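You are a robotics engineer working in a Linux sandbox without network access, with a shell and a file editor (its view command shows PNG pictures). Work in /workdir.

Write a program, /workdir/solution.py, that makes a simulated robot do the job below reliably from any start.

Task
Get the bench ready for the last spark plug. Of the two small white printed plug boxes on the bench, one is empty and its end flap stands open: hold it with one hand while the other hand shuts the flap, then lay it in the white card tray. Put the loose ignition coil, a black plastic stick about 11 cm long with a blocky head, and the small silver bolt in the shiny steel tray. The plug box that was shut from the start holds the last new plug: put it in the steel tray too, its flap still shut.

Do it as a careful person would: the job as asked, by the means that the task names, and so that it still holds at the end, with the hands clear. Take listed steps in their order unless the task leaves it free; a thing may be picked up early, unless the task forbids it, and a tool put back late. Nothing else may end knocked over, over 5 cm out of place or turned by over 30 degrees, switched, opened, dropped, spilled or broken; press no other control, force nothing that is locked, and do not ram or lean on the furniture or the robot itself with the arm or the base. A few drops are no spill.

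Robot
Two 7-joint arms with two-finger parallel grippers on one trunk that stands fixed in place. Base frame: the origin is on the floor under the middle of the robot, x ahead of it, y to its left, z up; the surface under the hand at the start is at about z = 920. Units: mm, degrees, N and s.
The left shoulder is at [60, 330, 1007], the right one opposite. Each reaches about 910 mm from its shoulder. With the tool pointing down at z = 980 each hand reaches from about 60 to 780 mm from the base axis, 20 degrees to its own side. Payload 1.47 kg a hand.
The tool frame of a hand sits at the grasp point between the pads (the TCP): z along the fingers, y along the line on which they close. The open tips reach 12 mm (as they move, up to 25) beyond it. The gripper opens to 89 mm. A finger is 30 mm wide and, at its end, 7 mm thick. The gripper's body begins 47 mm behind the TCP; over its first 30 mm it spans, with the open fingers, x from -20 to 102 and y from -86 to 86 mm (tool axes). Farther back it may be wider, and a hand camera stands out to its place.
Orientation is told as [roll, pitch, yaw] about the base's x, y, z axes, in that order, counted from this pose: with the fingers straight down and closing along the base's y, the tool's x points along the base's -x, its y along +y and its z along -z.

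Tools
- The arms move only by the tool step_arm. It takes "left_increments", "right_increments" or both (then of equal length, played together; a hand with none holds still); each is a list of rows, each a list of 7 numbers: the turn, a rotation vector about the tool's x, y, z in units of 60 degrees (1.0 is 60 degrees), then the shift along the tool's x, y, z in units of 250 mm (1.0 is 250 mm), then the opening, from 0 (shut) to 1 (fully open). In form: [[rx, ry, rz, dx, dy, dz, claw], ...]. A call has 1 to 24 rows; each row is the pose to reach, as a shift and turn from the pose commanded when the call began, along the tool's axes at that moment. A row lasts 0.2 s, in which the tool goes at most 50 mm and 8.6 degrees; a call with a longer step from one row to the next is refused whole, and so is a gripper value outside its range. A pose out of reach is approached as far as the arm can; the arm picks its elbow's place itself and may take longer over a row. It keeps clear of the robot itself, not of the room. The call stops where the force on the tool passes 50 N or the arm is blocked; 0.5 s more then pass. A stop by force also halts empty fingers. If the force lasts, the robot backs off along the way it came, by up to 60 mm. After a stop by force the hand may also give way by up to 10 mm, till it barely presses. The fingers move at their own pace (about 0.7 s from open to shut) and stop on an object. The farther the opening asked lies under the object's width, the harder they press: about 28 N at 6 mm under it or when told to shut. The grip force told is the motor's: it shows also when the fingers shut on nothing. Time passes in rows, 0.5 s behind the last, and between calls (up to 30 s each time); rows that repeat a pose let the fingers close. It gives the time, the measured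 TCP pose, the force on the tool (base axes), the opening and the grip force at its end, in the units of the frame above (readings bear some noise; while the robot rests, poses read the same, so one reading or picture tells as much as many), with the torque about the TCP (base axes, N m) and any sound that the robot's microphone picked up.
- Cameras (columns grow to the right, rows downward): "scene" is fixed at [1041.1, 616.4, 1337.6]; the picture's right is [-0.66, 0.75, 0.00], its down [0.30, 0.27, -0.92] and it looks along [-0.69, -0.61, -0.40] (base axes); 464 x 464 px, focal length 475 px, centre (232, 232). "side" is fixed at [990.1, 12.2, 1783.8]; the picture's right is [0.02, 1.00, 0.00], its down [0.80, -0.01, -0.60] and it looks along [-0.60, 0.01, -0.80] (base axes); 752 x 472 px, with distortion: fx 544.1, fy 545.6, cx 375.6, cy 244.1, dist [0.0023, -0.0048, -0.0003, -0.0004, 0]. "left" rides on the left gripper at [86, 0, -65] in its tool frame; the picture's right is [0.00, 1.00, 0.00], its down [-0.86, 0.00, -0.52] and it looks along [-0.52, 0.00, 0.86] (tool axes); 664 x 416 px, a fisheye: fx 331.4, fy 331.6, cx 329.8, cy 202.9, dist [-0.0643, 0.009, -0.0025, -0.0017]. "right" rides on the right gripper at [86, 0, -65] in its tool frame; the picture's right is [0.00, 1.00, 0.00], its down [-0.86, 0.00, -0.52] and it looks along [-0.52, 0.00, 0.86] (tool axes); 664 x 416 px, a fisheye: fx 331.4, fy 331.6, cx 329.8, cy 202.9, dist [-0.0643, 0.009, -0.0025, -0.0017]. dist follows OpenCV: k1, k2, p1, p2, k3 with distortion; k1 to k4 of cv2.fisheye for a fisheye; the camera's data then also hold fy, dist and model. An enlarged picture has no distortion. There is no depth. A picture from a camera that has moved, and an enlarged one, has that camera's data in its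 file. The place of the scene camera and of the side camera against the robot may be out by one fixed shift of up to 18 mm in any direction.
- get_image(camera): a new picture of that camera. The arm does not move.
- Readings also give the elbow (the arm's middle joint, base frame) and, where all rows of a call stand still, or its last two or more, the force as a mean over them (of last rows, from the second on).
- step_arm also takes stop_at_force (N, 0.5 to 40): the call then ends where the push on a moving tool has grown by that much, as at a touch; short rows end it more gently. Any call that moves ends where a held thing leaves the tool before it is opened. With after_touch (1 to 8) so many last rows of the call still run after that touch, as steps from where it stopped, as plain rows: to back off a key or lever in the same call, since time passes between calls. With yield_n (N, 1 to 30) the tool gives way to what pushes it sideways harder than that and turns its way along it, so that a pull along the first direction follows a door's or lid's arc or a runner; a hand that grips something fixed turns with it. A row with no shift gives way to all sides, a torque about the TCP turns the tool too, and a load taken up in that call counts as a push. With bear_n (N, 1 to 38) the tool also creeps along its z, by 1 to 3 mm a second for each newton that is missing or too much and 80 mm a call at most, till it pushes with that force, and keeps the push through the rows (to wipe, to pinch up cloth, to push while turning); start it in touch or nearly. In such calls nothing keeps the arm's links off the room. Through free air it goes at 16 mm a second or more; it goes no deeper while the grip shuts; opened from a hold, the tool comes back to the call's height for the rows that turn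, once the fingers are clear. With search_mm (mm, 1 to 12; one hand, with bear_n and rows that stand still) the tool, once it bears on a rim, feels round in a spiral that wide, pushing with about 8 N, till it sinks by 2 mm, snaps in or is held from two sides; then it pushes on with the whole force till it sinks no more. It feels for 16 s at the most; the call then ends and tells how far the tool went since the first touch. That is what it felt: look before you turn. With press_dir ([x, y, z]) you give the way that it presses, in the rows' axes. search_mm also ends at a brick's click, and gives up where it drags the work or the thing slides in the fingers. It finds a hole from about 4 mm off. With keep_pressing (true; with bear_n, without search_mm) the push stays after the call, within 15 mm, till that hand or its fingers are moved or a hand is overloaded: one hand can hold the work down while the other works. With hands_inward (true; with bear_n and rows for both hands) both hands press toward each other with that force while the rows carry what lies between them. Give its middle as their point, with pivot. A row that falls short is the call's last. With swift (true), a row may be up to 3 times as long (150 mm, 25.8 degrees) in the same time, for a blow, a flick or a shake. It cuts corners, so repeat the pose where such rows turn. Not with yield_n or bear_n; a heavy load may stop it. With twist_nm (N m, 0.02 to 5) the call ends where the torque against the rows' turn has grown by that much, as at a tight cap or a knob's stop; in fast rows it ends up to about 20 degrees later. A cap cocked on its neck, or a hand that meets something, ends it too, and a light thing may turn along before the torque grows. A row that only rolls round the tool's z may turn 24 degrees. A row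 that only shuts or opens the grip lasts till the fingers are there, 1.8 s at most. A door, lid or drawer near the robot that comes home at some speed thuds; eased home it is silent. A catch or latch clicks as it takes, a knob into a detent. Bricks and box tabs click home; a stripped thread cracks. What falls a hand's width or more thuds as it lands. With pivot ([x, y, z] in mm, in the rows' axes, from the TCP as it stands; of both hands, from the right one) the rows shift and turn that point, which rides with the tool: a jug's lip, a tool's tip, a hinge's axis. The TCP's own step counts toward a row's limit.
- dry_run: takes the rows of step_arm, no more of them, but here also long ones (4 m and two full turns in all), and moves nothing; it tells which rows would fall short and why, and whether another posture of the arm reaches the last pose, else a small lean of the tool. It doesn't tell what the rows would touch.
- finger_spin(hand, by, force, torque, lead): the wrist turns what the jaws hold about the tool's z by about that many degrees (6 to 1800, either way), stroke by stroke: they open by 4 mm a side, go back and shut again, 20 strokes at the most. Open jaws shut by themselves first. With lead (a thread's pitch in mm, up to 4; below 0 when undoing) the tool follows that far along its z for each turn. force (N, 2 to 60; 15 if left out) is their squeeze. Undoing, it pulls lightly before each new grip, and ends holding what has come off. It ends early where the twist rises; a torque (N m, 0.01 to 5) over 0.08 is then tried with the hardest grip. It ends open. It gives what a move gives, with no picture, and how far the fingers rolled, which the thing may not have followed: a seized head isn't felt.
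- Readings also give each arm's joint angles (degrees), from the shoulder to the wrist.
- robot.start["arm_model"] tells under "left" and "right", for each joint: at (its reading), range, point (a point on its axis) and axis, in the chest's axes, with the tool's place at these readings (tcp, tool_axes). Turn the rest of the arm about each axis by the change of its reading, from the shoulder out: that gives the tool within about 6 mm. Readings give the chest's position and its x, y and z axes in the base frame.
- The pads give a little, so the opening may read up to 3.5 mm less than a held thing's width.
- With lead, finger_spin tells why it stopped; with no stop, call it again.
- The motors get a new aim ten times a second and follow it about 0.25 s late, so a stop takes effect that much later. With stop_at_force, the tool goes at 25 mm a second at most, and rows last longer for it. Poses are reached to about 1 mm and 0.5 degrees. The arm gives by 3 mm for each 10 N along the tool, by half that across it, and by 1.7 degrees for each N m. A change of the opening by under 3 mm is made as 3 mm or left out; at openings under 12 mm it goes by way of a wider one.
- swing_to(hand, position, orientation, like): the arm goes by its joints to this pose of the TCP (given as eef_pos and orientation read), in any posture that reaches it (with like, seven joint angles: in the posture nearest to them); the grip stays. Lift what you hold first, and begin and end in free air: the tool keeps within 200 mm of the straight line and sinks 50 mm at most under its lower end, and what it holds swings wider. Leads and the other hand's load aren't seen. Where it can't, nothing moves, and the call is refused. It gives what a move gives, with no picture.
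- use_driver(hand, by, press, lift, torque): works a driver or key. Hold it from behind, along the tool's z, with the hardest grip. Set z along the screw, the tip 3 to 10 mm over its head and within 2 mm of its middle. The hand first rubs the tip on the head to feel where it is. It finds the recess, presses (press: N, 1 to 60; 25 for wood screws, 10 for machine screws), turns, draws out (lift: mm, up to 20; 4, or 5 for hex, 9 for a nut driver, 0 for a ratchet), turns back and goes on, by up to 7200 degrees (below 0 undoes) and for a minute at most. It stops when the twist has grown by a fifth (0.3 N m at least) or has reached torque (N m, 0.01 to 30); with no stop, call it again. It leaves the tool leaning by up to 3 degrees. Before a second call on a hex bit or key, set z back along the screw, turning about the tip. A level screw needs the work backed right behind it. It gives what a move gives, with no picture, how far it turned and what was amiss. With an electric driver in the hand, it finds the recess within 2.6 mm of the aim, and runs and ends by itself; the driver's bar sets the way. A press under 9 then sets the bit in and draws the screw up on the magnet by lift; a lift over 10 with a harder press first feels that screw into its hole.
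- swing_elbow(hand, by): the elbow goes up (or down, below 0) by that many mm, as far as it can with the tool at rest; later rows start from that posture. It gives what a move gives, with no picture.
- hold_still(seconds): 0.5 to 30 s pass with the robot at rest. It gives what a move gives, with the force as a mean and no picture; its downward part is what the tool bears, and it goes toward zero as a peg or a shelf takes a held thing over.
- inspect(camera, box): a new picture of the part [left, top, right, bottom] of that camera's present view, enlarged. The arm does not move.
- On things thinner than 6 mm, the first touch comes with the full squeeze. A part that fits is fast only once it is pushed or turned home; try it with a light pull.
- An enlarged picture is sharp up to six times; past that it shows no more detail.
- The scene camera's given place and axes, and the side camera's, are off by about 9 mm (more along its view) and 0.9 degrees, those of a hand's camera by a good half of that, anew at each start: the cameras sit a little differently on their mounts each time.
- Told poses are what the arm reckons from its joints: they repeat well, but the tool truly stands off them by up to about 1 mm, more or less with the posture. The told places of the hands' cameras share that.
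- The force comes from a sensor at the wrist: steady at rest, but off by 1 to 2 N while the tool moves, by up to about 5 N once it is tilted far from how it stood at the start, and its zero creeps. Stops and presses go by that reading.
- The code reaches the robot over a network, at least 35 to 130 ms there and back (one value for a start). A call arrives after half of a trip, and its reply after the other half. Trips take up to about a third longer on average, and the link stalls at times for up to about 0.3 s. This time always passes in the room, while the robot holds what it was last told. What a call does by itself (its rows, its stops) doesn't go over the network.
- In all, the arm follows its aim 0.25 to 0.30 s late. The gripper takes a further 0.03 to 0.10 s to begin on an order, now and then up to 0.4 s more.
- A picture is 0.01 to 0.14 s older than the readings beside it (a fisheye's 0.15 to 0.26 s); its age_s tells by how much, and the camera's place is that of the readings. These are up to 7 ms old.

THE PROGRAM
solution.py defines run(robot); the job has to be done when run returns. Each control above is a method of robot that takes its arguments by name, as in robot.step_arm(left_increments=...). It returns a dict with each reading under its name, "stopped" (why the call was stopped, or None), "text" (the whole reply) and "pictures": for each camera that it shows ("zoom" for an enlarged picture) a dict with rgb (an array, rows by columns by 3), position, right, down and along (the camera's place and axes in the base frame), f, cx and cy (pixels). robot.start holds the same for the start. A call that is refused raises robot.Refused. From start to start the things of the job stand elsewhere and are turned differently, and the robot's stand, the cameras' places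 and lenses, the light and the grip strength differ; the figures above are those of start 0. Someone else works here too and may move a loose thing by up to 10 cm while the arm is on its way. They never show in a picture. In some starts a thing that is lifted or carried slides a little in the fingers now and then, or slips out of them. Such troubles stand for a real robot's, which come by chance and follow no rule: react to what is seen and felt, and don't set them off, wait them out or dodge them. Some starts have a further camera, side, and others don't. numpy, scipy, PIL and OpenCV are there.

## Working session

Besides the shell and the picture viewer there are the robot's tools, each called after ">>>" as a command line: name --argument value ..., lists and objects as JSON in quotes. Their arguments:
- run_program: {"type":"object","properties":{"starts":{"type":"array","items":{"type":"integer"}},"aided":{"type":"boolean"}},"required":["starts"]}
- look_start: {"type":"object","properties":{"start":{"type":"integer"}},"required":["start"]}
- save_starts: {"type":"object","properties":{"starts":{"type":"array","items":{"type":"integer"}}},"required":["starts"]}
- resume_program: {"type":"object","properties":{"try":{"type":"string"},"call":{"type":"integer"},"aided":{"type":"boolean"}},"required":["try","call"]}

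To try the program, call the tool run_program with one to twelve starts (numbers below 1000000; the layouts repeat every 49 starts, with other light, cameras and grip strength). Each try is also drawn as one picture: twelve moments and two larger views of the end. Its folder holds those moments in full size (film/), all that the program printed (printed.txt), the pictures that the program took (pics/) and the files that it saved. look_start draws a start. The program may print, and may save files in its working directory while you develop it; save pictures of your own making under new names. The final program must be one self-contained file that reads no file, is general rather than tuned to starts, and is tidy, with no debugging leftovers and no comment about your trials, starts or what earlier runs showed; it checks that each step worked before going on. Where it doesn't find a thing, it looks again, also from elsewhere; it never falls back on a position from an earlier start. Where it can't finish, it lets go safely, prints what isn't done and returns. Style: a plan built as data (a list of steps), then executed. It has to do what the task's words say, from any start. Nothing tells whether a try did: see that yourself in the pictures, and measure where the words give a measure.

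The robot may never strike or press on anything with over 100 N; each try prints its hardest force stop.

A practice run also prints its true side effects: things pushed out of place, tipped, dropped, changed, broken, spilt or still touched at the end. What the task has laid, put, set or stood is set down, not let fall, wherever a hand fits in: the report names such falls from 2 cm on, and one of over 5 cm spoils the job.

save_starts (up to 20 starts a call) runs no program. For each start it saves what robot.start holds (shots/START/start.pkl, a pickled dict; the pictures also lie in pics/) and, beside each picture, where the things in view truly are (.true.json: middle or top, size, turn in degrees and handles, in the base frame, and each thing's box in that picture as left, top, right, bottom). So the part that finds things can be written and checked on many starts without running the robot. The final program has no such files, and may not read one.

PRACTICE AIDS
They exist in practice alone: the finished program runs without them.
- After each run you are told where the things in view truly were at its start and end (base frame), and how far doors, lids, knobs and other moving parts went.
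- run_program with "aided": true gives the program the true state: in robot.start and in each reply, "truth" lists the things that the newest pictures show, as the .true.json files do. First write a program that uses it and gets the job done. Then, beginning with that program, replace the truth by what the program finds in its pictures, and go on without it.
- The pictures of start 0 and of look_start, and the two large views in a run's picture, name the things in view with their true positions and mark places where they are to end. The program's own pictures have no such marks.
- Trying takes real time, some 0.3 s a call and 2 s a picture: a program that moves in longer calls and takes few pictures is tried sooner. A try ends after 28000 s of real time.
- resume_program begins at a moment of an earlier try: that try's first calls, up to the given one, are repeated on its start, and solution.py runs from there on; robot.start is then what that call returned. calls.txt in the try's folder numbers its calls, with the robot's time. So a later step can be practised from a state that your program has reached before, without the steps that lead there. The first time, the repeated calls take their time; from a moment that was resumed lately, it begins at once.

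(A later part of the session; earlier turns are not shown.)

```bash
cd /workdir; cat dev/debug.py dev/inject.py dev/L dev/vw.py; ls; ls runs 2>/dev/null | tail -20; ls -d */ ; ls tries | tail
```

```text
# ================================================================ DEV ONLY
import time as _time, pickle as _pickle, traceback as _tb
np.set_printoptions(precision=1, suppress=True, linewidth=200)
_LOG = open('log.txt', 'w'); _DATA = []; _S = {'truth': {}, 'clock': 0, 'job': None, 'n': 0}
def _log(*a): print(f"[{_S['n']:3d} {_S['clock']:5.1f}]", *a, file=_LOG, flush=True)
_TN = {'empty box': 'number 1 plug box', 'full box': 'number 3 plug box', 'coil': 'ignition coil', 'bolt': 'coil bolt', 'card tray': 'white card tray', 'steel tray': 'steel parts tray'}
def _p(p): return 'None' if p is None else f"({p[0,3]:.1f},{p[1,3]:.1f},{p[2,3]:.1f} h{heading(p[:3,0]):.0f} pitch{np.degrees(np.arcsin(p[2,0])):.0f} roll{np.degrees(np.arcsin(p[2,1])):.0f})"
def _t(name):
    t = _S['truth'].get(_TN[name]); return '' if t is None else f"true {t['centre']} y{t['yaw']} t{t['tilt']}"
def _s(g): return f"M{g.merit:.2f}{'*' if g.sure else ' '} e{g.edges:.2f} m{g.marks:.2f} in{g.inner:.2f} ar{g.around:.2f} seen{g.seen:.2f} {_p(g.pose)}"
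_call = Link.call
def _dcall(self, control, **k):
    try: r = _call(self, control, **k)
    except Trouble as e: _S['n'] += 1; _log('REFUSED', control, e); raise
    _S['clock'] = r.get('clock', _S['clock']); _S['n'] += 1
    for t in r.get('truth') or []:
        _S['truth'][t['name'] if 'flap' not in t['name'] else 'flap' + str(t['pivot'])] = t
    if control in ('step_arm', 'swing_to'):
        h = k.get('hand') or ('left' if 'left_increments' in k else 'right')
        if 'short' in r['text']: _log('TEXT', [l for l in r['text'].split('\n') if 'short' in l][0][:300])
        _log('  ', control[:5], h[0], len(k.get(h + '_increments', [])), r[h + '_eef_pos'], 'q', np.round(r[h + '_joint angles']).astype(int).tolist(), 'gap', r[h + '_finger_gap'], r[h + '_grasp_force'], 'F', r[h + '_contact_force'], 'STOP ' + str(r['stopped'])[11:70] if r['stopped'] else '', r.get('heard') or '')
    return r
Link.call = _dcall
_view = Arm.view
def _dview(self):
    v = _view(self); d = dict(self.link.readings['pictures'][self.name]); d['rgb'] = cv2.imencode('.png', d['rgb'])[1]
    j = _S['job']
    d.update(hand=self.name, n=_S['n'], tool=self.pose, gap=v.gap, truth=dict(_S['truth']), err=self.mount_error, load=self.load and self.load.name, held=self.held, tag=_S.get('step'),
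             known={n: (t.pose, t.shapes.index(t.shape) if t.shape in t.shapes else 0, t.shape is OPEN_BOX) for n, t in j.bench.things.items()} if j else {})
    _DATA.append(d); return v
Arm.view = _dview
def _wrap(cls, name, after=None, before=None):
    f = getattr(cls, name) if cls else globals()[name]
    def g(*a, **k):
        if before: before(*a, **k)
        t = _time.process_time(); r = f(*a, **k)
        if after: after(r, _time.process_time() - t, *a, **k)
        return r
    setattr(cls, name, g) if cls else globals().__setitem__(name, g)
def _held(r, dt, j, arm, view):
    t = _S['truth'].get(_TN[arm.load.name]); p = arm.pose @ _sp['held']
    g = fit(arm.load.shape, [view], p, (14, 8, 15), HELD_FREEDOMS, on_wood=False)
    _log('held', arm.load.name, f'nominal {judge(arm.load.shape, [view], p, False).match:.2f}', _p(p), f'fit {g.match:.2f}', _s(g), 'TAKEN' if _sp['held'] is not arm.held else '', _t(arm.load.name))
_sp = {'s': []}
_wrap(Job, 'measure_hold', _held, lambda j, arm, *a: _sp.update(held=arm.held))
_wrap(None, 'search', lambda r, dt, *a, **k: _sp['s'].append([round(float(g.merit), 2) for g in r]))
_wrap(None, 'judge', lambda r, dt, *a, **k: _sp.setdefault('j', []).append(r))
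def _noted(b, t, shape, pose):
    g = [g for g in _sp.get('j', []) if g.pose is pose]; _sp.update(g=_s(g[-1]) if g else _p(pose))
_wrap(Bench, 'note', before=_noted)
def _clear(*a): _sp.update(s=[], j=[], g='NOT SEEN')
_wrap(Bench, 'identify', lambda r, dt, j, t, v: _log('identify', t.name, _sp['g'], _t(t.name), _sp['s'], f'{dt:.1f}s'), _clear)
_wrap(Bench, 'spot', lambda r, dt, j, t, v: _log('spot', t.name, _sp['g'], _t(t.name), _sp['s'], [c.name for c in t.contents] or '', f'{dt:.1f}s'), _clear)
_wrap(Bench, 'spot_in_trays', lambda r, dt, j, t, v: _log('INTRAY', t.name, _sp['g'], _t(t.name), _sp['s'], f'{dt:.1f}s'), _clear)
_wrap(None, 'mouth_evidence', lambda r, dt, *a: _log(f'mouth {r:.2f}', [(t['now'], t['pivot']) for k, t in _S['truth'].items() if 'flap' in k][-2:]))
_wrap(None, 'best_grasp', lambda g, dt, arms, t, room, on: _log('grasp', t.name, g.arm.name, 'along', g.along, 'flip', g.flip, 'lean', g.lean, 'roll', g.roll, 'skew', g.skew, 'open', g.opening, f'crowd {g.crowding(room):.1f} onward {on(g.arm, g.held()):.1f} {dt:.1f}s'))
_wrap(Job, 'set_down', before=lambda j, arm, pose, *a: _log('set_down', arm.load.name, 'tool', _p(pose), 'thing', _p(pose @ arm.held)))
_wrap(Job, 'put_aside', before=lambda j, arm, *a: _log('ASIDE', arm.load.name))
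_wrap(None, 'flap_evidence', lambda r, dt, *a: _log(f'flap {r:.2f}', [(t['now'], t['pivot']) for k, t in _S['truth'].items() if 'flap' in k][-2:]))
_wrap(None, 'calibrate', lambda r, dt, *a: _log('mount', r[:3, 3], rotvec(r[:3, :3]), f'{dt:.1f}s'))
_wrap(Job, 'draw_clear', before=lambda j, arm, t, s: _log('DRAW', t.name, arm.name, s, _p(t.pose)))
def _before_step(step, job): _S['job'] = job; _S['step'] = step.words; _log('=====', step.words)
_wrap(Step, 'attempt', before=_before_step)
_print = print
def print(*a, **k):
    if 'file' not in k:
        _log('PRINT', *a)
        import sys
        if sys.exc_info()[0] not in (None, Trouble): _log(_tb.format_exc())
    _print(*a, **k)
_run = run
def run(robot):
    try: _run(robot)
    except Exception: _log(_tb.format_exc()); raise
    finally: _pickle.dump(_DATA, open('views.pkl', 'wb'))

# ---- DEV: drop each thing once in an awkward place
_done = set(); _set_down = Job.set_down
_MODES = {'empty box': ['beside', 'across', 'skewrim', 'none'], 'coil': ['across', 'diag', 'beside', 'wall'], 'bolt': ['beside', 'rim', 'card', 'beside'], 'full box': ['ontop', 'beside', 'across', 'skewrim']}
def _iset(self, arm, pose, *a):
    thing = arm.load; name = thing.name; tray = self.bench.things['card tray' if name == 'empty box' else 'steel tray']
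    st = self.link.robot.start
    mode = _MODES[name][int(abs(st['right_eef_pos'][0] * 10 + st['left_eef_pos'][1] * 10)) % 4]
    if name in _done or a or mode == 'none' or tray.depth((pose @ arm.held)[:3, 3]) < 0:
        return _set_down(self, arm, pose, *a)
    _done.add(name)
    local = inverse(tray.pose) @ pose @ arm.held; yaw = heading(local[:3, 0]); half = tray.shape.outline[:, 1].max()
    side = np.sign(placed(inverse(tray.pose), arm.shoulder)[1]); w = {'coil': 16, 'bolt': 7}.get(name, 13)
    if mode == 'beside': p = tray.pose @ lying(0, side * (half + w + 2), 0, yaw + 90 * (name == 'bolt'))
    if mode == 'across': p = tray.pose @ lying(25, side * (half + 10), 0, yaw + 70)
    if mode == 'skewrim': p = tray.pose @ lying(0, side * (half - 6), 0, yaw + 25)
    if mode == 'rim': p = tray.pose @ lying(0, side * half, 0, yaw)
    if mode == 'diag': p = tray.pose @ lying(0, 0, 0, yaw + 35)
    if mode == 'wall': p = tray.pose @ lying(local[0, 3], np.sign(local[1, 3]) * (half - 21), 0, yaw)
    if mode == 'ontop': p = tray.pose @ lying(0, -np.sign(local[1, 3]) * 25, 0, yaw + 8)
    if mode == 'card':
        c = self.bench.things['card tray']; p = c.pose @ lying(20, 27, 0, 30)
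    p[2, 3] = BENCH + 12
    goals = [arm.above(p @ lying(0, 0, 0, f) @ inverse(arm.held), Z) for f in (0, 180)]
    goal = min(goals, key=lambda g: arm.strain(g) + 0.01 * angle_between(arm.pose, g))
    if arm.posture(goal) is None: return _set_down(self, arm, pose, *a)
    arm.carry(goal); g = arm.asked / FULL_GAP; key = arm.name + '_increments'
    self.link.call('step_arm', **{key: [[0] * 6 + [g + 0.3]] * 6})
    self.link.call('step_arm', **{key: [[0, 0, 0, 0, 0, -0.1, g + 0.3]]})
    self.link.call('step_arm', **{key: [[0] * 6 + [g]]})
    _log('INJECT', name, mode, _p(p)); arm.check_load()
Job.set_down = _iset
#!/bin/bash
# dev/L run from to [all]
f=$(ls -d /workdir/runs/$1)/log.txt
awk -v a=${2:-0} -v b=${3:-9999} '{s=$0; sub(/^\[ */,"",s); n=s+0; if (n>=a && n<=b) print}' $f | if [ -n "$4" ]; then cat; else grep -v '^\[[ 0-9.]*\]    '; fi | sed 's/ pitch-\?0 roll-\?0//g; s/\.0\([],]\)/\1/g' | cut -c1-230
"""helpers to load the views of a run"""
import pickle, glob, sys, cv2, numpy as np
src = ''.join(open(f).read() for f in sorted(glob.glob('/workdir/src/*.py')))
import types
S = types.ModuleType('S'); sys.modules['S'] = S
exec(compile(src, 'src', 'exec'), S.__dict__)
np.set_printoptions(precision=2, suppress=True, linewidth=200)
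def load(run):
    D = pickle.load(open(glob.glob(f'/workdir/runs/{run}/views.pkl')[0], 'rb'))
    last = {}
    for d in D: last[d['hand']] = d['err']
    for d in D: d['err'] = last[d['hand']]
    return D
def view(d):
    p = dict(d); p['rgb'] = cv2.imdecode(d['rgb'], 1)
    return S.View(p, d['tool'], d['gap'], d['err'])
def at(D, n): return [d for d in D if d['n'] == n][-1]
def bgr(v, mask=False):
    im = np.ascontiguousarray(v.rgb[..., ::-1]).astype(np.uint8)
    if mask:
        cs = cv2.findContours((v.clear > .5).astype(np.uint8), cv2.RETR_LIST, cv2.CHAIN_APPROX_NONE)[0]
        cv2.drawContours(im, cs, -1, (255, 0, 255), 1)
    return im
def dots(im, v, pts, c=(0, 0, 255), r=1):
    for u in v.pixels(pts): cv2.circle(im, (int(round(u[0])), int(round(u[1]))), r, c, -1) if r else im.__setitem__((int(np.clip(u[1],0,im.shape[0]-1)), int(np.clip(u[0],0,im.shape[1]-1))), c)
def mont(ims, cols, out, scale=1):
    h = max(i.shape[0] for i in ims); w = max(i.shape[1] for i in ims)
    ims = [cv2.copyMakeBorder(i if i.ndim == 3 else cv2.cvtColor(i, cv2.COLOR_GRAY2BGR), 0, h - i.shape[0], 0, w - i.shape[1], 0) for i in ims]
    while len(ims) % cols: ims.append(np.zeros_like(ims[0]))
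    m = np.vstack([np.hstack(ims[k:k + cols]) for k in range(0, len(ims), cols)])
    cv2.imwrite(out, cv2.resize(m, None, fx=scale, fy=scale, interpolation=cv2.INTER_AREA if scale < 1 else cv2.INTER_CUBIC))
def label(im, t): cv2.putText(im, str(t), (4, 16), 0, .55, (0, 255, 255), 2); return im
if __name__ == '__main__':
    ims = []
    for a in sys.argv[2:]:
        run, ns = a.split(':'); D = load(run)
        for n in ns.split(','): ims.append(label(bgr(view(at(D, int(n))), True), f'{run}:{n}'))
    mont(ims, int(sys.argv[1]), '/tmp/m.png')
__pycache__
dev
pics
runs
shots
solution.py
src
start0
016_start104
016_start105
016_start107
016_start108
016_start109
016_start111
016_start112
016_start113
016_start114
016_start115
017_start116
017_start117
017_start118
017_start119
017_start121
017_start122
018_start14
018_start2
018_start6
018_start7
__pycache__/
dev/
pics/
runs/
shots/
src/
start0/ls: cannot access 'tries': No such file or directory
```

```bash
cd /workdir; dev/L 018_start6 0 999 | grep -n -i -E "bolt|coil|=====|PRINT|INJECT" | cut -c1-210 | head -70
```

```text
1:[  0   0] ===== look over the bench
11:[ 32  50.2] identify coil M0.76* e0.71 m0.33 in0.97 ar0.04 seen0.81 (697.2,387.6,932.0 h99) true [707, 389, 932] y-82.0 t89 [[0.76, 0.44, 0.21, 0.17, 0.06]] 4.9s
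12:[ 32  50.2] identify bolt M0.69* e0.72 m0.00 in1.00 ar0.02 seen1.00 (304.7,203.4,924.5 h31) true [305, 203, 925] y-90.0 t81 [[0.69, -0.02, -0.14, -0.2, -0.23]] 2.8s
13:[ 32  50.2] ===== shut the flap of the empty box
20:[ 54 118.4] ===== lay the empty box in the card tray
25:[ 65 136.3] ===== put the coil in the steel tray
26:[ 65 136.3] grasp coil left along 3 flip 0 lean 0 roll 0 skew 0 open 37 crowd 0.0 onward 0.1 0.1s
27:[ 70 144.5] spot coil M0.76* e0.69 m0.73 in0.80 ar0.03 seen1.00 (697.8,386,932.0 h99) true [707, 389, 932] y-82.0 t89 [[0.76, 0.49, 0.09]]  0.5s
28:[ 70 144.5] grasp coil left along 3 flip 0 lean 0 roll 0 skew 0 open 37 crowd 0.0 onward 0.1 0.1s
29:[ 73 147.7] spot coil M0.48  e0.66 m0.00 in0.93 ar0.24 seen0.46 (692.8,306.3,932.0 h96) true [703, 301, 932] y-84.0 t89 [[0.48, 0.42]]  0.4s
30:[ 73 147.7] PRINT Trying to put the coil in the steel tray: the coil is no longer where it was.
31:[ 73 147.7] ===== put the coil in the steel tray
32:[ 74 149.6] grasp coil left along 3 flip 0 lean 0 roll 0 skew 0 open 37 crowd 0.0 onward 0.1 0.1s
33:[ 78 153.3] spot coil M0.81* e0.67 m0.76 in0.94 ar0.02 seen1.00 (693.9,298,932.0 h97) true [703, 301, 932] y-84.0 t89 [[0.81, 0.52, -0.12]]  0.5s
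34:[ 78 153.3] grasp coil left along 3 flip 0 lean 0 roll 0 skew 0 open 37 crowd 0.0 onward 0.1 0.1s
35:[ 81 156.6] spot coil M0.56  e0.68 m0.00 in0.87 ar0.09 seen1.00 (694.2,298.9,932.0 h97) true [703, 301, 932] y-84.0 t89 [[0.56, 0.3]]  0.4s
37:[ 92 173.3] INJECT coil wall (469.1,328.7,932.0 h5)
38:[ 92 173.3] PRINT Trying to put the coil in the steel tray: the coil is not between the fingers.
39:[ 92 173.3] ===== put the coil in the steel tray
41:[ 96 177] spot coil NOT SEEN true [476, 325, 936] y-179.0 t89 [[]]  0.3s
43:[ 99 179.9] spot coil NOT SEEN true [476, 325, 936] y-179.0 t89 [[]]  0.3s
45:[102 183.7] spot coil NOT SEEN true [476, 325, 936] y-179.0 t89 [[]]  0.3s
47:[105 188.7] spot coil NOT SEEN true [476, 325, 936] y-179.0 t89 [[]]  0.3s
48:[105 188.7] spot coil NOT SEEN true [476, 325, 936] y-179.0 t89 [[]]  0.3s
49:[105 188.7] INTRAY coil M0.85* e0.67 m0.90 in0.91 ar0.01 seen1.00 (473.3,334.7,935.5 h3) true [476, 325, 936] y-179.0 t89 [[0.85, 0.45, 0.3, 0.24]] 1.4s
50:[105 188.7] grasp coil left along 3 flip 0 lean 0 roll 24 skew 0 open 30 crowd 39.5 onward 0.0 2.0s
51:[108 196.9] spot steel tray M0.82* e0.86 m0.00 in1.00 ar0.19 seen1.00 (482.7,297.9,920.0 h4) true [483, 299, 932] y-176.0 t0 [[0.82]] ['coil'] 0.3s
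52:[108 196.9] spot coil M0.73* e0.53 m0.87 in0.99 ar0.03 seen1.00 (473.9,334.9,935.5 h3) true [476, 325, 936] y-179.0 t89 [[]]  0.4s
53:[108 196.9] grasp coil left along 3 flip 0 lean 0 roll 24 skew 0 open 30 crowd 39.5 onward 0.0 2.9s
54:[108 196.9] DRAW coil left [  9.1 -33.8   0. ] (473.9,334.9,935.5 h3)
55:[117 218.7] spot steel tray M0.83* e0.83 m0.00 in1.00 ar0.03 seen1.00 (482,297.5,920.0 h4) true [483, 299, 932] y-176.0 t0 [[0.83]] ['coil'] 0.4s
56:[117 218.7] spot coil M0.37  e0.49 m-0.34 in0.97 ar0.02 seen1.00 (482.3,300.7,935.5 h3) true [485, 291, 936] y-179.0 t89 [[]]  0.4s
57:[117 218.7] PRINT Trying to put the coil in the steel tray: the coil had first to be drawn clear of what lies by it.
58:[117 218.7] ===== put the coil in the steel tray
59:[117 218.7] grasp coil left along 3 flip 0 lean 0 roll 0 skew 0 open 37 crowd 0.0 onward 0.1 0.1s
60:[120 223.3] spot steel tray M0.77* e0.86 m0.00 in1.00 ar0.44 seen1.00 (483.8,298,920.0 h4) true [483, 299, 932] y-176.0 t0 [[0.77, 0.22]] ['coil'] 0.4s
61:[120 223.3] spot coil M0.50  e0.56 m-0.03 in0.91 ar0.01 seen1.00 (484.1,301.2,935.5 h3) true [485, 291, 936] y-179.0 t89 [[]]  0.3s
62:[120 223.3] grasp coil left along 3 flip 0 lean 0 roll 0 skew 0 open 37 crowd 0.0 onward 0.1 0.1s
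63:[123 226.8] spot steel tray M0.81* e0.88 m0.00 in1.00 ar0.37 seen0.67 (483.7,298,920.0 h4) true [483, 299, 932] y-176.0 t0 [[0.81, 0.32]] ['coil'] 0.3s
64:[123 226.8] spot coil M0.43  e0.54 m0.00 in0.79 ar0.01 seen1.00 (484,301.2,935.5 h3) true [485, 291, 936] y-179.0 t89 [[]]  0.3s
65:[127 234] PRINT Trying to put the coil in the steel tray: the coil is not between the fingers.
66:[127 234] ===== put the coil in the steel tray
68:[131 237.6] spot coil NOT SEEN true [490, 292, 936] y-176.0 t89 [[]]  0.3s
70:[134 240.7] spot coil NOT SEEN true [490, 292, 936] y-176.0 t89 [[]]  0.3s
72:[137 244.5] spot coil NOT SEEN true [490, 292, 936] y-176.0 t89 [[]]  0.4s
74:[140 249.8] spot coil NOT SEEN true [490, 292, 936] y-176.0 t89 [[]]  0.4s
75:[140 249.8] spot coil NOT SEEN true [490, 292, 936] y-176.0 t89 [[]]  0.4s
76:[140 249.8] INTRAY coil M0.65* e0.69 m0.14 in0.88 ar0.03 seen1.00 (487.6,300.3,935.5 h5) true [490, 292, 936] y-176.0 t89 [[0.65, 0.39, 0.24, 0.24]] 1.8s
77:[140 249.8] grasp coil left along 3 flip 0 lean 0 roll 0 skew 0 open 37 crowd 0.0 onward 0.1 0.1s
78:[143 256.6] spot steel tray M0.77* e0.85 m0.00 in1.00 ar0.39 seen1.00 (483.8,298.4,920.0 h4) true [483, 299, 932] y-176.0 t0 [[0.77, 0.24]] ['coil'] 0.3s
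79:[143 256.6] spot coil M0.35  e0.42 m0.02 in0.88 ar0.03 seen1.00 (489,303,935.5 h5) true [490, 292, 936] y-176.0 t89 [[]]  0.3s
80:[143 256.6] grasp coil left along 3 flip 0 lean 0 roll 0 skew 0 open 37 crowd 0.0 onward 0.1 0.1s
81:[146 260.1] spot steel tray M0.80* e0.85 m0.00 in1.00 ar0.29 seen0.65 (484.1,298.4,920.0 h4) true [483, 299, 932] y-176.0 t0 [[0.8, 0.26]] ['coil'] 0.3s
82:[146 260.1] spot coil M0.28  e0.41 m0.00 in0.78 ar0.04 seen1.00 (489.3,303.1,935.5 h6) true [490, 292, 936] y-176.0 t89 [[]]  0.3s
84:[153 269.2] set_down coil tool (475.8,275.4,950.5 h3) thing (472.8,275.2,935.5 h3)
85:[160 279.7] spot steel tray M0.74* e0.85 m0.00 in1.00 ar0.56 seen1.00 (483,298.3,920.0 h4) true [483, 299, 932] y-176.0 t0 [[0.74]] ['coil'] 0.3s
86:[160 279.7] spot coil M0.73* e0.63 m0.48 in0.96 ar0.01 seen1.00 (472.2,275.3,935.5 h4) true [473, 267, 942] y-102.0 t85 [[]]  0.3s
87:[160 279.7] ===== put the bolt in the steel tray
88:[160 279.7] grasp bolt left along -4 flip 0 lean 0 roll 0 skew 0 open 28 crowd 0.0 onward 2.0 0.4s
89:[163 283.9] spot bolt M0.75* e0.77 m0.00 in1.00 ar0.02 seen1.00 (305.8,202.8,924.5 h33) true [305, 203, 925] y-90.0 t81 [[0.75, 0.13, -0.2]]  0.5s
90:[163 283.9] grasp bolt left along -4 flip 0 lean 0 roll 0 skew 0 open 28 crowd 0.0 onward 2.0 0.4s
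91:[166 287.6] spot bolt M0.78* e0.82 m0.00 in0.99 ar0.04 seen1.00 (304.9,202.5,924.5 h34) true [305, 203, 925] y-90.0 t81 [[0.78, 0.07, -0.14]]  0.5s
92:[173 298.2] spot steel tray M0.76* e0.79 m0.00 in1.00 ar0.18 seen0.59 (482.7,299.6,920.0 h4) true [483, 299, 932] y-176.0 t0 [[0.76, 0.02]] ['coil'] 0.3s
93:[177 305.6] INJECT bolt beside (478.2,362.9,932.0 h-176)
94:[177 305.6] PRINT Trying to put the bolt in the steel tray: the bolt is not between the fingers.
95:[177 305.6] ===== put the bolt in the steel tray
96:[181 309.2] spot steel tray M0.77* e0.84 m0.00 in1.00 ar0.35 seen1.00 (483.8,298.4,920.0 h3) true [483, 299, 932] y-176.0 t0 [[0.76]] ['coil'] 0.3s
97:[181 309.2] spot bolt NOT SEEN true [430, 361, 925] y95.0 t82 [[0.28, 0.23, -0.26]]  0.5s
98:[184 312.7] spot steel tray M0.80* e0.83 m0.00 in1.00 ar0.17 seen0.93 (484.6,300.2,920.0 h3) true [483, 299, 932] y-176.0 t0 [[0.8, -0.02]] ['coil'] 0.3s
99:[184 312.7] spot bolt NOT SEEN true [430, 361, 925] y95.0 t82 [[0.43]]  0.4s
```

```bash
cd /workdir; dev/L 018_start2 0 999 | grep -v -E "spot (steel|card)" | cut -c1-200 | sed -n 8,110p
```

```text
[ 32  52] flap 0.07 [(130, [596, -364, 945]), (0, [700, -201, 945])]
[ 32  52] identify full box M0.67* e0.57 m0.63 in0.97 ar0.10 seen1.00 (700.9,-150,932.5 h-90) true [700, -150, 932] y-90.0 t0 [[0.67, 0.27, 0.12, 0.05, -0.1]] 6.4s
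[ 32  52] identify coil M0.75* e0.71 m0.47 in0.86 ar0.02 seen0.96 (749.4,337.1,932.0 h99) true [757, 339, 932] y-82.0 t89 [[0.75, 0.47, 0.24, 0.13, 0.04]] 4.7s
[ 32  52] identify bolt M0.59* e0.61 m0.00 in0.99 ar0.01 seen1.00 (356.8,152.7,924.5 h33) true [355, 153, 925] y-90.0 t81 [[0.59, 0.19, 0.01, -0.13, -0.19]] 2.4s
[ 32  52] ===== shut the flap of the empty box
[ 32  52] grasp empty box right along -28 flip 180 lean 0 roll 0 skew 0 open 41 crowd 0.0 onward 1.3 0.2s
[ 35  86.8] spot empty box M0.88* e0.76 m0.96 in0.82 ar0.08 seen1.00 (646.6,-351.4,932.5 h-165) true [645, -351, 932] y-165.0 t0 [[0.88, 0.39, 0.05]]  0.7s
[ 35  86.8] grasp empty box right along -35 flip 180 lean 0 roll 0 skew -20 open 54 crowd 13.1 onward 1.3 1.2s
[ 38  91.6] spot empty box M0.82* e0.78 m0.69 in0.83 ar0.10 seen0.72 (645.9,-351.6,932.5 h-166) true [645, -351, 932] y-165.0 t0 [[0.82, 0.49, 0.28]]  0.8s
[ 47 110.3] held empty box nominal 0.86 (449.2,-36.2,988.8 h90 pitch15 roll-0) fit 0.91 M0.76* e0.81 m0.42 in0.72 ar0.03 seen0.47 (449.2,-36.2,988.1 h90 pitch14 roll-0) TAKEN true [449, -34, 989] y90.
[ 54 127.3] mouth 0.00 [(-0, [449, 10, 1012]), (-0, [450, 10, 1012])]
[ 54 127.3] ===== lay the empty box in the card tray
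[ 61 138.1] INJECT empty box across (287.3,-242.8,932.0 h168)
[ 61 138.1] PRINT Trying to lay the empty box in the card tray: the empty box is not between the fingers.
[ 61 138.1] ===== lay the empty box in the card tray
[ 65 141.9] spot empty box NOT SEEN true [72, -236, 752] y-7.0 t180 [[-0.38, -0.44]]  0.4s
[ 68 145.4] spot empty box NOT SEEN true [72, -236, 752] y-7.0 t180 [[-0.33, -0.37, -0.42]]  0.4s
[ 71 149.3] spot empty box NOT SEEN true [72, -236, 752] y-7.0 t180 [[-0.31]]  0.3s
[ 74 154.4] spot empty box NOT SEEN true [72, -236, 752] y-7.0 t180 [[-0.4, -0.41, -0.42]]  0.4s
[ 74 154.4] spot empty box NOT SEEN true [72, -236, 752] y-7.0 t180 [[]]  0.3s
[ 74 154.4] INTRAY empty box M-0.17  e0.07 m0.13 in0.47 ar0.02 seen1.00 (300.3,-262.6,936.0 h175) true [72, -236, 752] y-7.0 t180 [[0.23, 0.22, 0.18, 0.09, 0.07]] 1.2s
[ 74 154.4] grasp empty box left along 20 flip 180 lean 30 roll -8 skew 0 open 34 crowd 17.9 onward 0.3 4.2s
[ 77 164.8] REFUSED swing_to the robot refused swing_to (it found no way there; nothing moved)
[ 79 171.3] TEXT left hand out of reach, approached as far as the arm can: row 5 (row 5: the arm would meet the other arm; short by 23.0 mm and 1.0 degrees)
[ 79 171.3] PRINT Trying to lay the empty box in the card tray: the left hand fell short of [ 201. -274. 1070.].
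[ 79 171.3] ===== lay the empty box in the card tray
[ 79 171.3] grasp empty box left along 20 flip 180 lean 30 roll -8 skew 0 open 34 crowd 17.9 onward 0.3 4.1s
[ 80 171.3] REFUSED swing_to the robot refused swing_to (it found no way there; nothing moved)
[ 81 176.7] TEXT left hand out of reach, approached as far as the arm can: row 1 (row 1: the arm would meet the other arm; short by 27.0 mm and 2.0 degrees)
[ 81 176.7] PRINT Trying to lay the empty box in the card tray: the left hand fell short of [ 201. -274. 1070.].
[ 81 176.7] ===== lay the empty box in the card tray
[ 81 176.7] grasp empty box left along 20 flip 180 lean 30 roll -8 skew 0 open 34 crowd 17.9 onward 0.3 4.1s
[ 82 176.7] REFUSED swing_to the robot refused swing_to (it found no way there; nothing moved)
[ 83 182] TEXT left hand out of reach, approached as far as the arm can: row 1 (row 1: the arm would meet the other arm; short by 28.0 mm and 2.0 degrees)
[ 83 182] PRINT Trying to lay the empty box in the card tray: the left hand fell short of [ 201. -274. 1070.].
[ 83 182] ===== lay the empty box in the card tray
[ 83 182] grasp empty box left along 20 flip 180 lean 30 roll -8 skew 0 open 34 crowd 17.9 onward 0.3 4.1s
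[ 84 182] REFUSED swing_to the robot refused swing_to (it found no way there; nothing moved)
[ 85 187.2] TEXT left hand out of reach, approached as far as the arm can: row 1 (row 1: the arm would meet the other arm; short by 28.0 mm and 2.0 degrees)
[ 85 187.2] PRINT Trying to lay the empty box in the card tray: the left hand fell short of [ 201. -274. 1070.].
[ 85 187.2] ===== lay the empty box in the card tray
[ 85 187.2] grasp empty box left along 20 flip 180 lean 30 roll -8 skew 0 open 34 crowd 17.9 onward 0.3 5.8s
[ 86 187.2] REFUSED swing_to the robot refused swing_to (it found no way there; nothing moved)
[ 87 194.2] TEXT left hand out of reach, approached as far as the arm can: row 1 (row 1: the arm would meet the other arm; short by 28.0 mm and 2.0 degrees)
[ 87 194.2] PRINT Trying to lay the empty box in the card tray: the left hand fell short of [ 201. -274. 1070.].
[ 87 194.2] ===== lay the empty box in the card tray
[ 87 194.2] grasp empty box left along 20 flip 180 lean 30 roll -8 skew 0 open 34 crowd 17.9 onward 0.3 5.6s
[ 88 194.2] REFUSED swing_to the robot refused swing_to (it found no way there; nothing moved)
[ 89 201.2] TEXT left hand out of reach, approached as far as the arm can: row 1 (row 1: the arm would meet the other arm; short by 28.0 mm and 2.0 degrees)
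[ 89 201.2] PRINT Trying to lay the empty box in the card tray: the left hand fell short of [ 201. -274. 1070.].
[ 89 201.2] ===== lay the empty box in the card tray
[ 89 201.2] grasp empty box left along 20 flip 180 lean 30 roll -8 skew 0 open 34 crowd 17.9 onward 0.3 5.8s
[ 90 201.2] REFUSED swing_to the robot refused swing_to (it found no way there; nothing moved)
[ 91 208.3] TEXT left hand out of reach, approached as far as the arm can: row 1 (row 1: the arm would meet the other arm; short by 28.0 mm and 2.0 degrees)
[ 91 208.3] PRINT Trying to lay the empty box in the card tray: the left hand fell short of [ 201. -274. 1070.].
[ 91 208.3] ===== lay the empty box in the card tray
[ 91 208.3] grasp empty box left along 20 flip 180 lean 30 roll -8 skew 0 open 34 crowd 17.9 onward 0.3 5.7s
[ 92 208.3] REFUSED swing_to the robot refused swing_to (it found no way there; nothing moved)
[ 93 215.3] TEXT left hand out of reach, approached as far as the arm can: row 1 (row 1: the arm would meet the other arm; short by 27.0 mm and 2.0 degrees)
[ 93 215.3] PRINT Trying to lay the empty box in the card tray: the left hand fell short of [ 201. -274. 1070.].
[ 93 215.3] ===== lay the empty box in the card tray
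[ 93 215.3] grasp empty box left along 20 flip 180 lean 30 roll -8 skew 0 open 34 crowd 17.9 onward 0.3 5.6s
[ 94 215.3] REFUSED swing_to the robot refused swing_to (it found no way there; nothing moved)
[ 95 222.2] TEXT left hand out of reach, approached as far as the arm can: row 1 (row 1: the arm would meet the other arm; short by 27.0 mm and 2.0 degrees)
[ 95 222.2] PRINT Trying to lay the empty box in the card tray: the left hand fell short of [ 201. -274. 1070.].
[ 95 222.2] ===== put the coil in the steel tray
[ 95 222.2] grasp coil left along 3 flip 180 lean 0 roll -8 skew 0 open 37 crowd 0.0 onward 0.8 0.4s
[ 98 227.6] spot coil M0.86* e0.73 m0.68 in0.95 ar0.01 seen1.00 (748.6,338.3,932.0 h100) true [757, 339, 932] y-82.0 t89 [[0.86, -0.15]]  0.6s
[ 98 227.6] grasp coil left along 16 flip 180 lean 30 roll -8 skew 0 open 37 crowd 0.7 onward 1.1 0.6s
[102 233.2] spot coil M0.79* e0.76 m0.65 in0.79 ar0.04 seen1.00 (748.2,336.9,932.0 h99) true [757, 339, 932] y-82.0 t89 [[0.79, 0.06, -0.07]]  0.7s
[115 259.7] INJECT coil diag (469.3,303.6,932.0 h-69)
[115 259.7] PRINT Trying to put the coil in the steel tray: the coil is not between the fingers.
[115 259.7] ===== put the coil in the steel tray
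[119 263.7] spot coil NOT SEEN true [437, 301, 947] y0.0 t87 [[]]  0.3s
[122 267.7] spot coil NOT SEEN true [437, 301, 947] y0.0 t87 [[]]  0.4s
[125 271.8] spot coil NOT SEEN true [437, 301, 947] y0.0 t87 [[]]  0.4s
[128 277.2] spot coil NOT SEEN true [437, 301, 947] y0.0 t87 [[]]  0.4s
[128 277.2] spot coil NOT SEEN true [437, 301, 947] y0.0 t87 [[]]  0.5s
[128 277.2] INTRAY coil M0.61* e0.50 m0.94 in0.77 ar0.02 seen1.00 (428.5,300.7,935.5 h75) true [437, 301, 947] y0.0 t87 [[0.61, 0.61, 0.56, 0.49]] 1.9s
[128 277.2] grasp coil left along 3 flip 0 lean -10 roll 24 skew 0 open 30 crowd 37.4 onward 0.7 2.8s
[131 288.4] spot coil M0.61* e0.45 m0.96 in0.88 ar0.04 seen1.00 (429.7,302.2,935.5 h75) true [437, 301, 947] y0.0 t87 [[0.24, 0.2, 0.17]]  0.8s
[131 288.4] grasp coil left along 3 flip 0 lean -10 roll 24 skew 0 open 30 crowd 37.3 onward 0.7 2.8s
[131 288.4] DRAW coil left [35.  0.  0.] (429.7,302.2,935.5 h75)
[140 310.9] spot coil M0.34  e0.36 m0.45 in0.74 ar0.01 seen1.00 (464.2,301,935.5 h75) true [472, 301, 947] y0.0 t87 [[]]  0.3s
[140 310.9] PRINT Trying to put the coil in the steel tray: the coil had first to be drawn clear of what lies by it.
[140 310.9] ===== put the coil in the steel tray
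[140 310.9] grasp coil left along 3 flip 0 lean 0 roll 0 skew 0 open 37 crowd 0.0 onward 0.8 0.2s
[143 315.6] spot coil M0.23  e0.25 m0.73 in0.62 ar0.00 seen1.00 (464.2,301.7,935.5 h75) true [472, 301, 947] y0.0 t87 [[]]  0.3s
[143 315.6] grasp coil left along 3 flip 0 lean 0 roll 0 skew 0 open 37 crowd 0.0 onward 0.8 0.2s
[146 319.5] spot coil M0.13  e0.31 m0.03 in0.65 ar0.02 seen1.00 (464.2,301.9,935.5 h75) true [472, 301, 947] y0.0 t87 [[]]  0.3s
[147 322.6] PRINT Trying to put the coil in the steel tray: the fingers met something above the coil.
[147 322.6] ===== put the coil in the steel tray
[148 324.3] grasp coil left along 3 flip 0 lean 0 roll 0 skew 0 open 37 crowd 0.0 onward 0.8 0.2s
[151 327.1] spot coil M0.24  e0.27 m0.50 in0.71 ar0.01 seen1.00 (464.2,301.7,935.5 h75) true [469, 301, 947] y-2.0 t87 [[]]  0.4s
[151 327.1] grasp coil left along 3 flip 0 lean 0 roll 0 skew 0 open 37 crowd 0.0 onward 0.8 0.2s
[154 330.9] spot coil M0.22  e0.34 m0.06 in0.78 ar0.03 seen1.00 (464.3,302.1,935.5 h75) true [469, 301, 947] y-2.0 t87 [[]]  0.3s
[161 341] set_down coil tool (444.4,300.3,950.5 h76) thing (443.7,297.4,935.5 h76)
[168 352.8] spot coil M0.22  e0.42 m-0.55 in0.89 ar0.01 seen1.00 (443.7,298.3,935.5 h76) true [444, 298, 947] y-13.0 t87 [[]]  0.3s
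[168 352.8] ===== put the bolt in the steel tray
[168 352.8] grasp bolt left along -4 flip 0 lean 0 roll 0 skew 0 open 28 crowd 0.0 onward 1.8 0.5s
[171 357.1] spot bolt M0.71* e0.72 m0.00 in1.00 ar0.01 seen1.00 (356.1,152,924.5 h33) true [355, 153, 925] y-90.0 t81 [[0.7, 0.09, -0.26]]  0.5s
[171 357.1] grasp bolt left along -4 flip 0 lean 0 roll 0 skew 0 open 28 crowd 0.0 onward 1.8 0.3s
[174 361.2] spot bolt M0.70* e0.77 m0.00 in0.93 ar0.03 seen1.00 (355.4,151.5,924.5 h34) true [355, 153, 925] y-90.0 t81 [[0.7, 0.48]]  0.5s
```

```bash
cd /workdir; dev/L 018_start6 177 215 | cut -c1-200; python3 dev/vw.py 2 018_start6:181,184,187,190
```

```text
[177 305.6] INJECT bolt beside (478.2,362.9,932.0 h-176)
[177 305.6] PRINT Trying to put the bolt in the steel tray: the bolt is not between the fingers.
[177 305.6] ===== put the bolt in the steel tray
[181 309.2] spot steel tray M0.77* e0.84 m0.00 in1.00 ar0.35 seen1.00 (483.8,298.4,920.0 h3) true [483, 299, 932] y-176.0 t0 [[0.76]] ['coil'] 0.3s
[181 309.2] spot bolt NOT SEEN true [430, 361, 925] y95.0 t82 [[0.28, 0.23, -0.26]]  0.5s
[184 312.7] spot steel tray M0.80* e0.83 m0.00 in1.00 ar0.17 seen0.93 (484.6,300.2,920.0 h3) true [483, 299, 932] y-176.0 t0 [[0.8, -0.02]] ['coil'] 0.3s
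[184 312.7] spot bolt NOT SEEN true [430, 361, 925] y95.0 t82 [[0.43]]  0.4s
[187 316.6] spot steel tray M0.80* e0.85 m0.00 in1.00 ar0.22 seen1.00 (482.7,301.1,920.0 h4) true [483, 299, 932] y-176.0 t0 [[0.8, -0.01]] ['coil'] 0.3s
[187 316.6] spot bolt NOT SEEN true [430, 361, 925] y95.0 t82 [[0.22, -0.22]]  0.4s
[190 321.9] spot steel tray M0.77* e0.81 m0.00 in1.00 ar0.18 seen0.91 (482.2,297.6,920.0 h4) true [483, 299, 932] y-176.0 t0 [[0.77]] ['coil'] 0.4s
[190 321.9] spot bolt NOT SEEN true [430, 361, 925] y95.0 t82 [[-0.2]]  0.4s
[190 321.9] spot bolt NOT SEEN true [430, 361, 925] y95.0 t82 [[0.51]]  0.5s
[190 321.9] INTRAY bolt M0.20  e0.39 m0.00 in1.00 ar0.16 seen1.00 (486.7,342.8,928.0 h15) true [430, 361, 925] y95.0 t82 [[]] 0.2s
[190 321.9] ===== put the full box in the steel tray
[190 321.9] grasp full box left along -30 flip 180 lean -10 roll 8 skew 0 open 41 crowd 0.0 onward 0.0 1.6s
[193 330.9] spot full box M0.89* e0.77 m0.73 in0.96 ar0.10 seen1.00 (649.2,-100,932.5 h-90) true [650, -100, 932] y-90.0 t0 [[0.89, 0.17, -0.02]]  0.6s
[193 330.9] grasp full box left along -30 flip 180 lean -10 roll 8 skew 0 open 41 crowd 10.6 onward 0.0 2.9s
[196 337.6] spot full box M0.88* e0.81 m0.59 in0.95 ar0.11 seen1.00 (649.2,-100,932.5 h-90) true [650, -100, 932] y-90.0 t0 [[0.88, 0.36, 0.02]]  0.6s
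[203 350.1] spot steel tray M0.80* e0.85 m0.00 in1.00 ar0.24 seen0.46 (484.4,297.7,920.0 h4) true [483, 299, 932] y-176.0 t0 [[0.09]] ['coil', 'bolt'] 0.3s
[207 355.8] INJECT full box skewrim (480.9,346.1,932.0 h-151)
[207 355.8] PRINT Trying to put the full box in the steel tray: the full box is not between the fingers.
[207 355.8] ===== put the full box in the steel tray
[211 359.5] spot steel tray M0.80* e0.82 m0.00 in0.99 ar0.08 seen1.00 (484.6,300.2,920.0 h3) true [483, 299, 932] y-176.0 t0 [[0.8]] ['coil', 'bolt'] 0.3s
[211 359.5] spot full box NOT SEEN true [496, 311, 936] y-173.0 t90 [[-0.1]]  0.4s
[214 362.5] spot steel tray M0.79* e0.84 m0.00 in1.00 ar0.23 seen0.76 (484.8,299.9,920.0 h4) true [483, 299, 932] y-176.0 t0 [[0.79, -0.05]] ['coil', 'bolt'] 0.4s
[214 362.5] spot full box NOT SEEN true [496, 311, 936] y-173.0 t90 [[]]  0.4s
```

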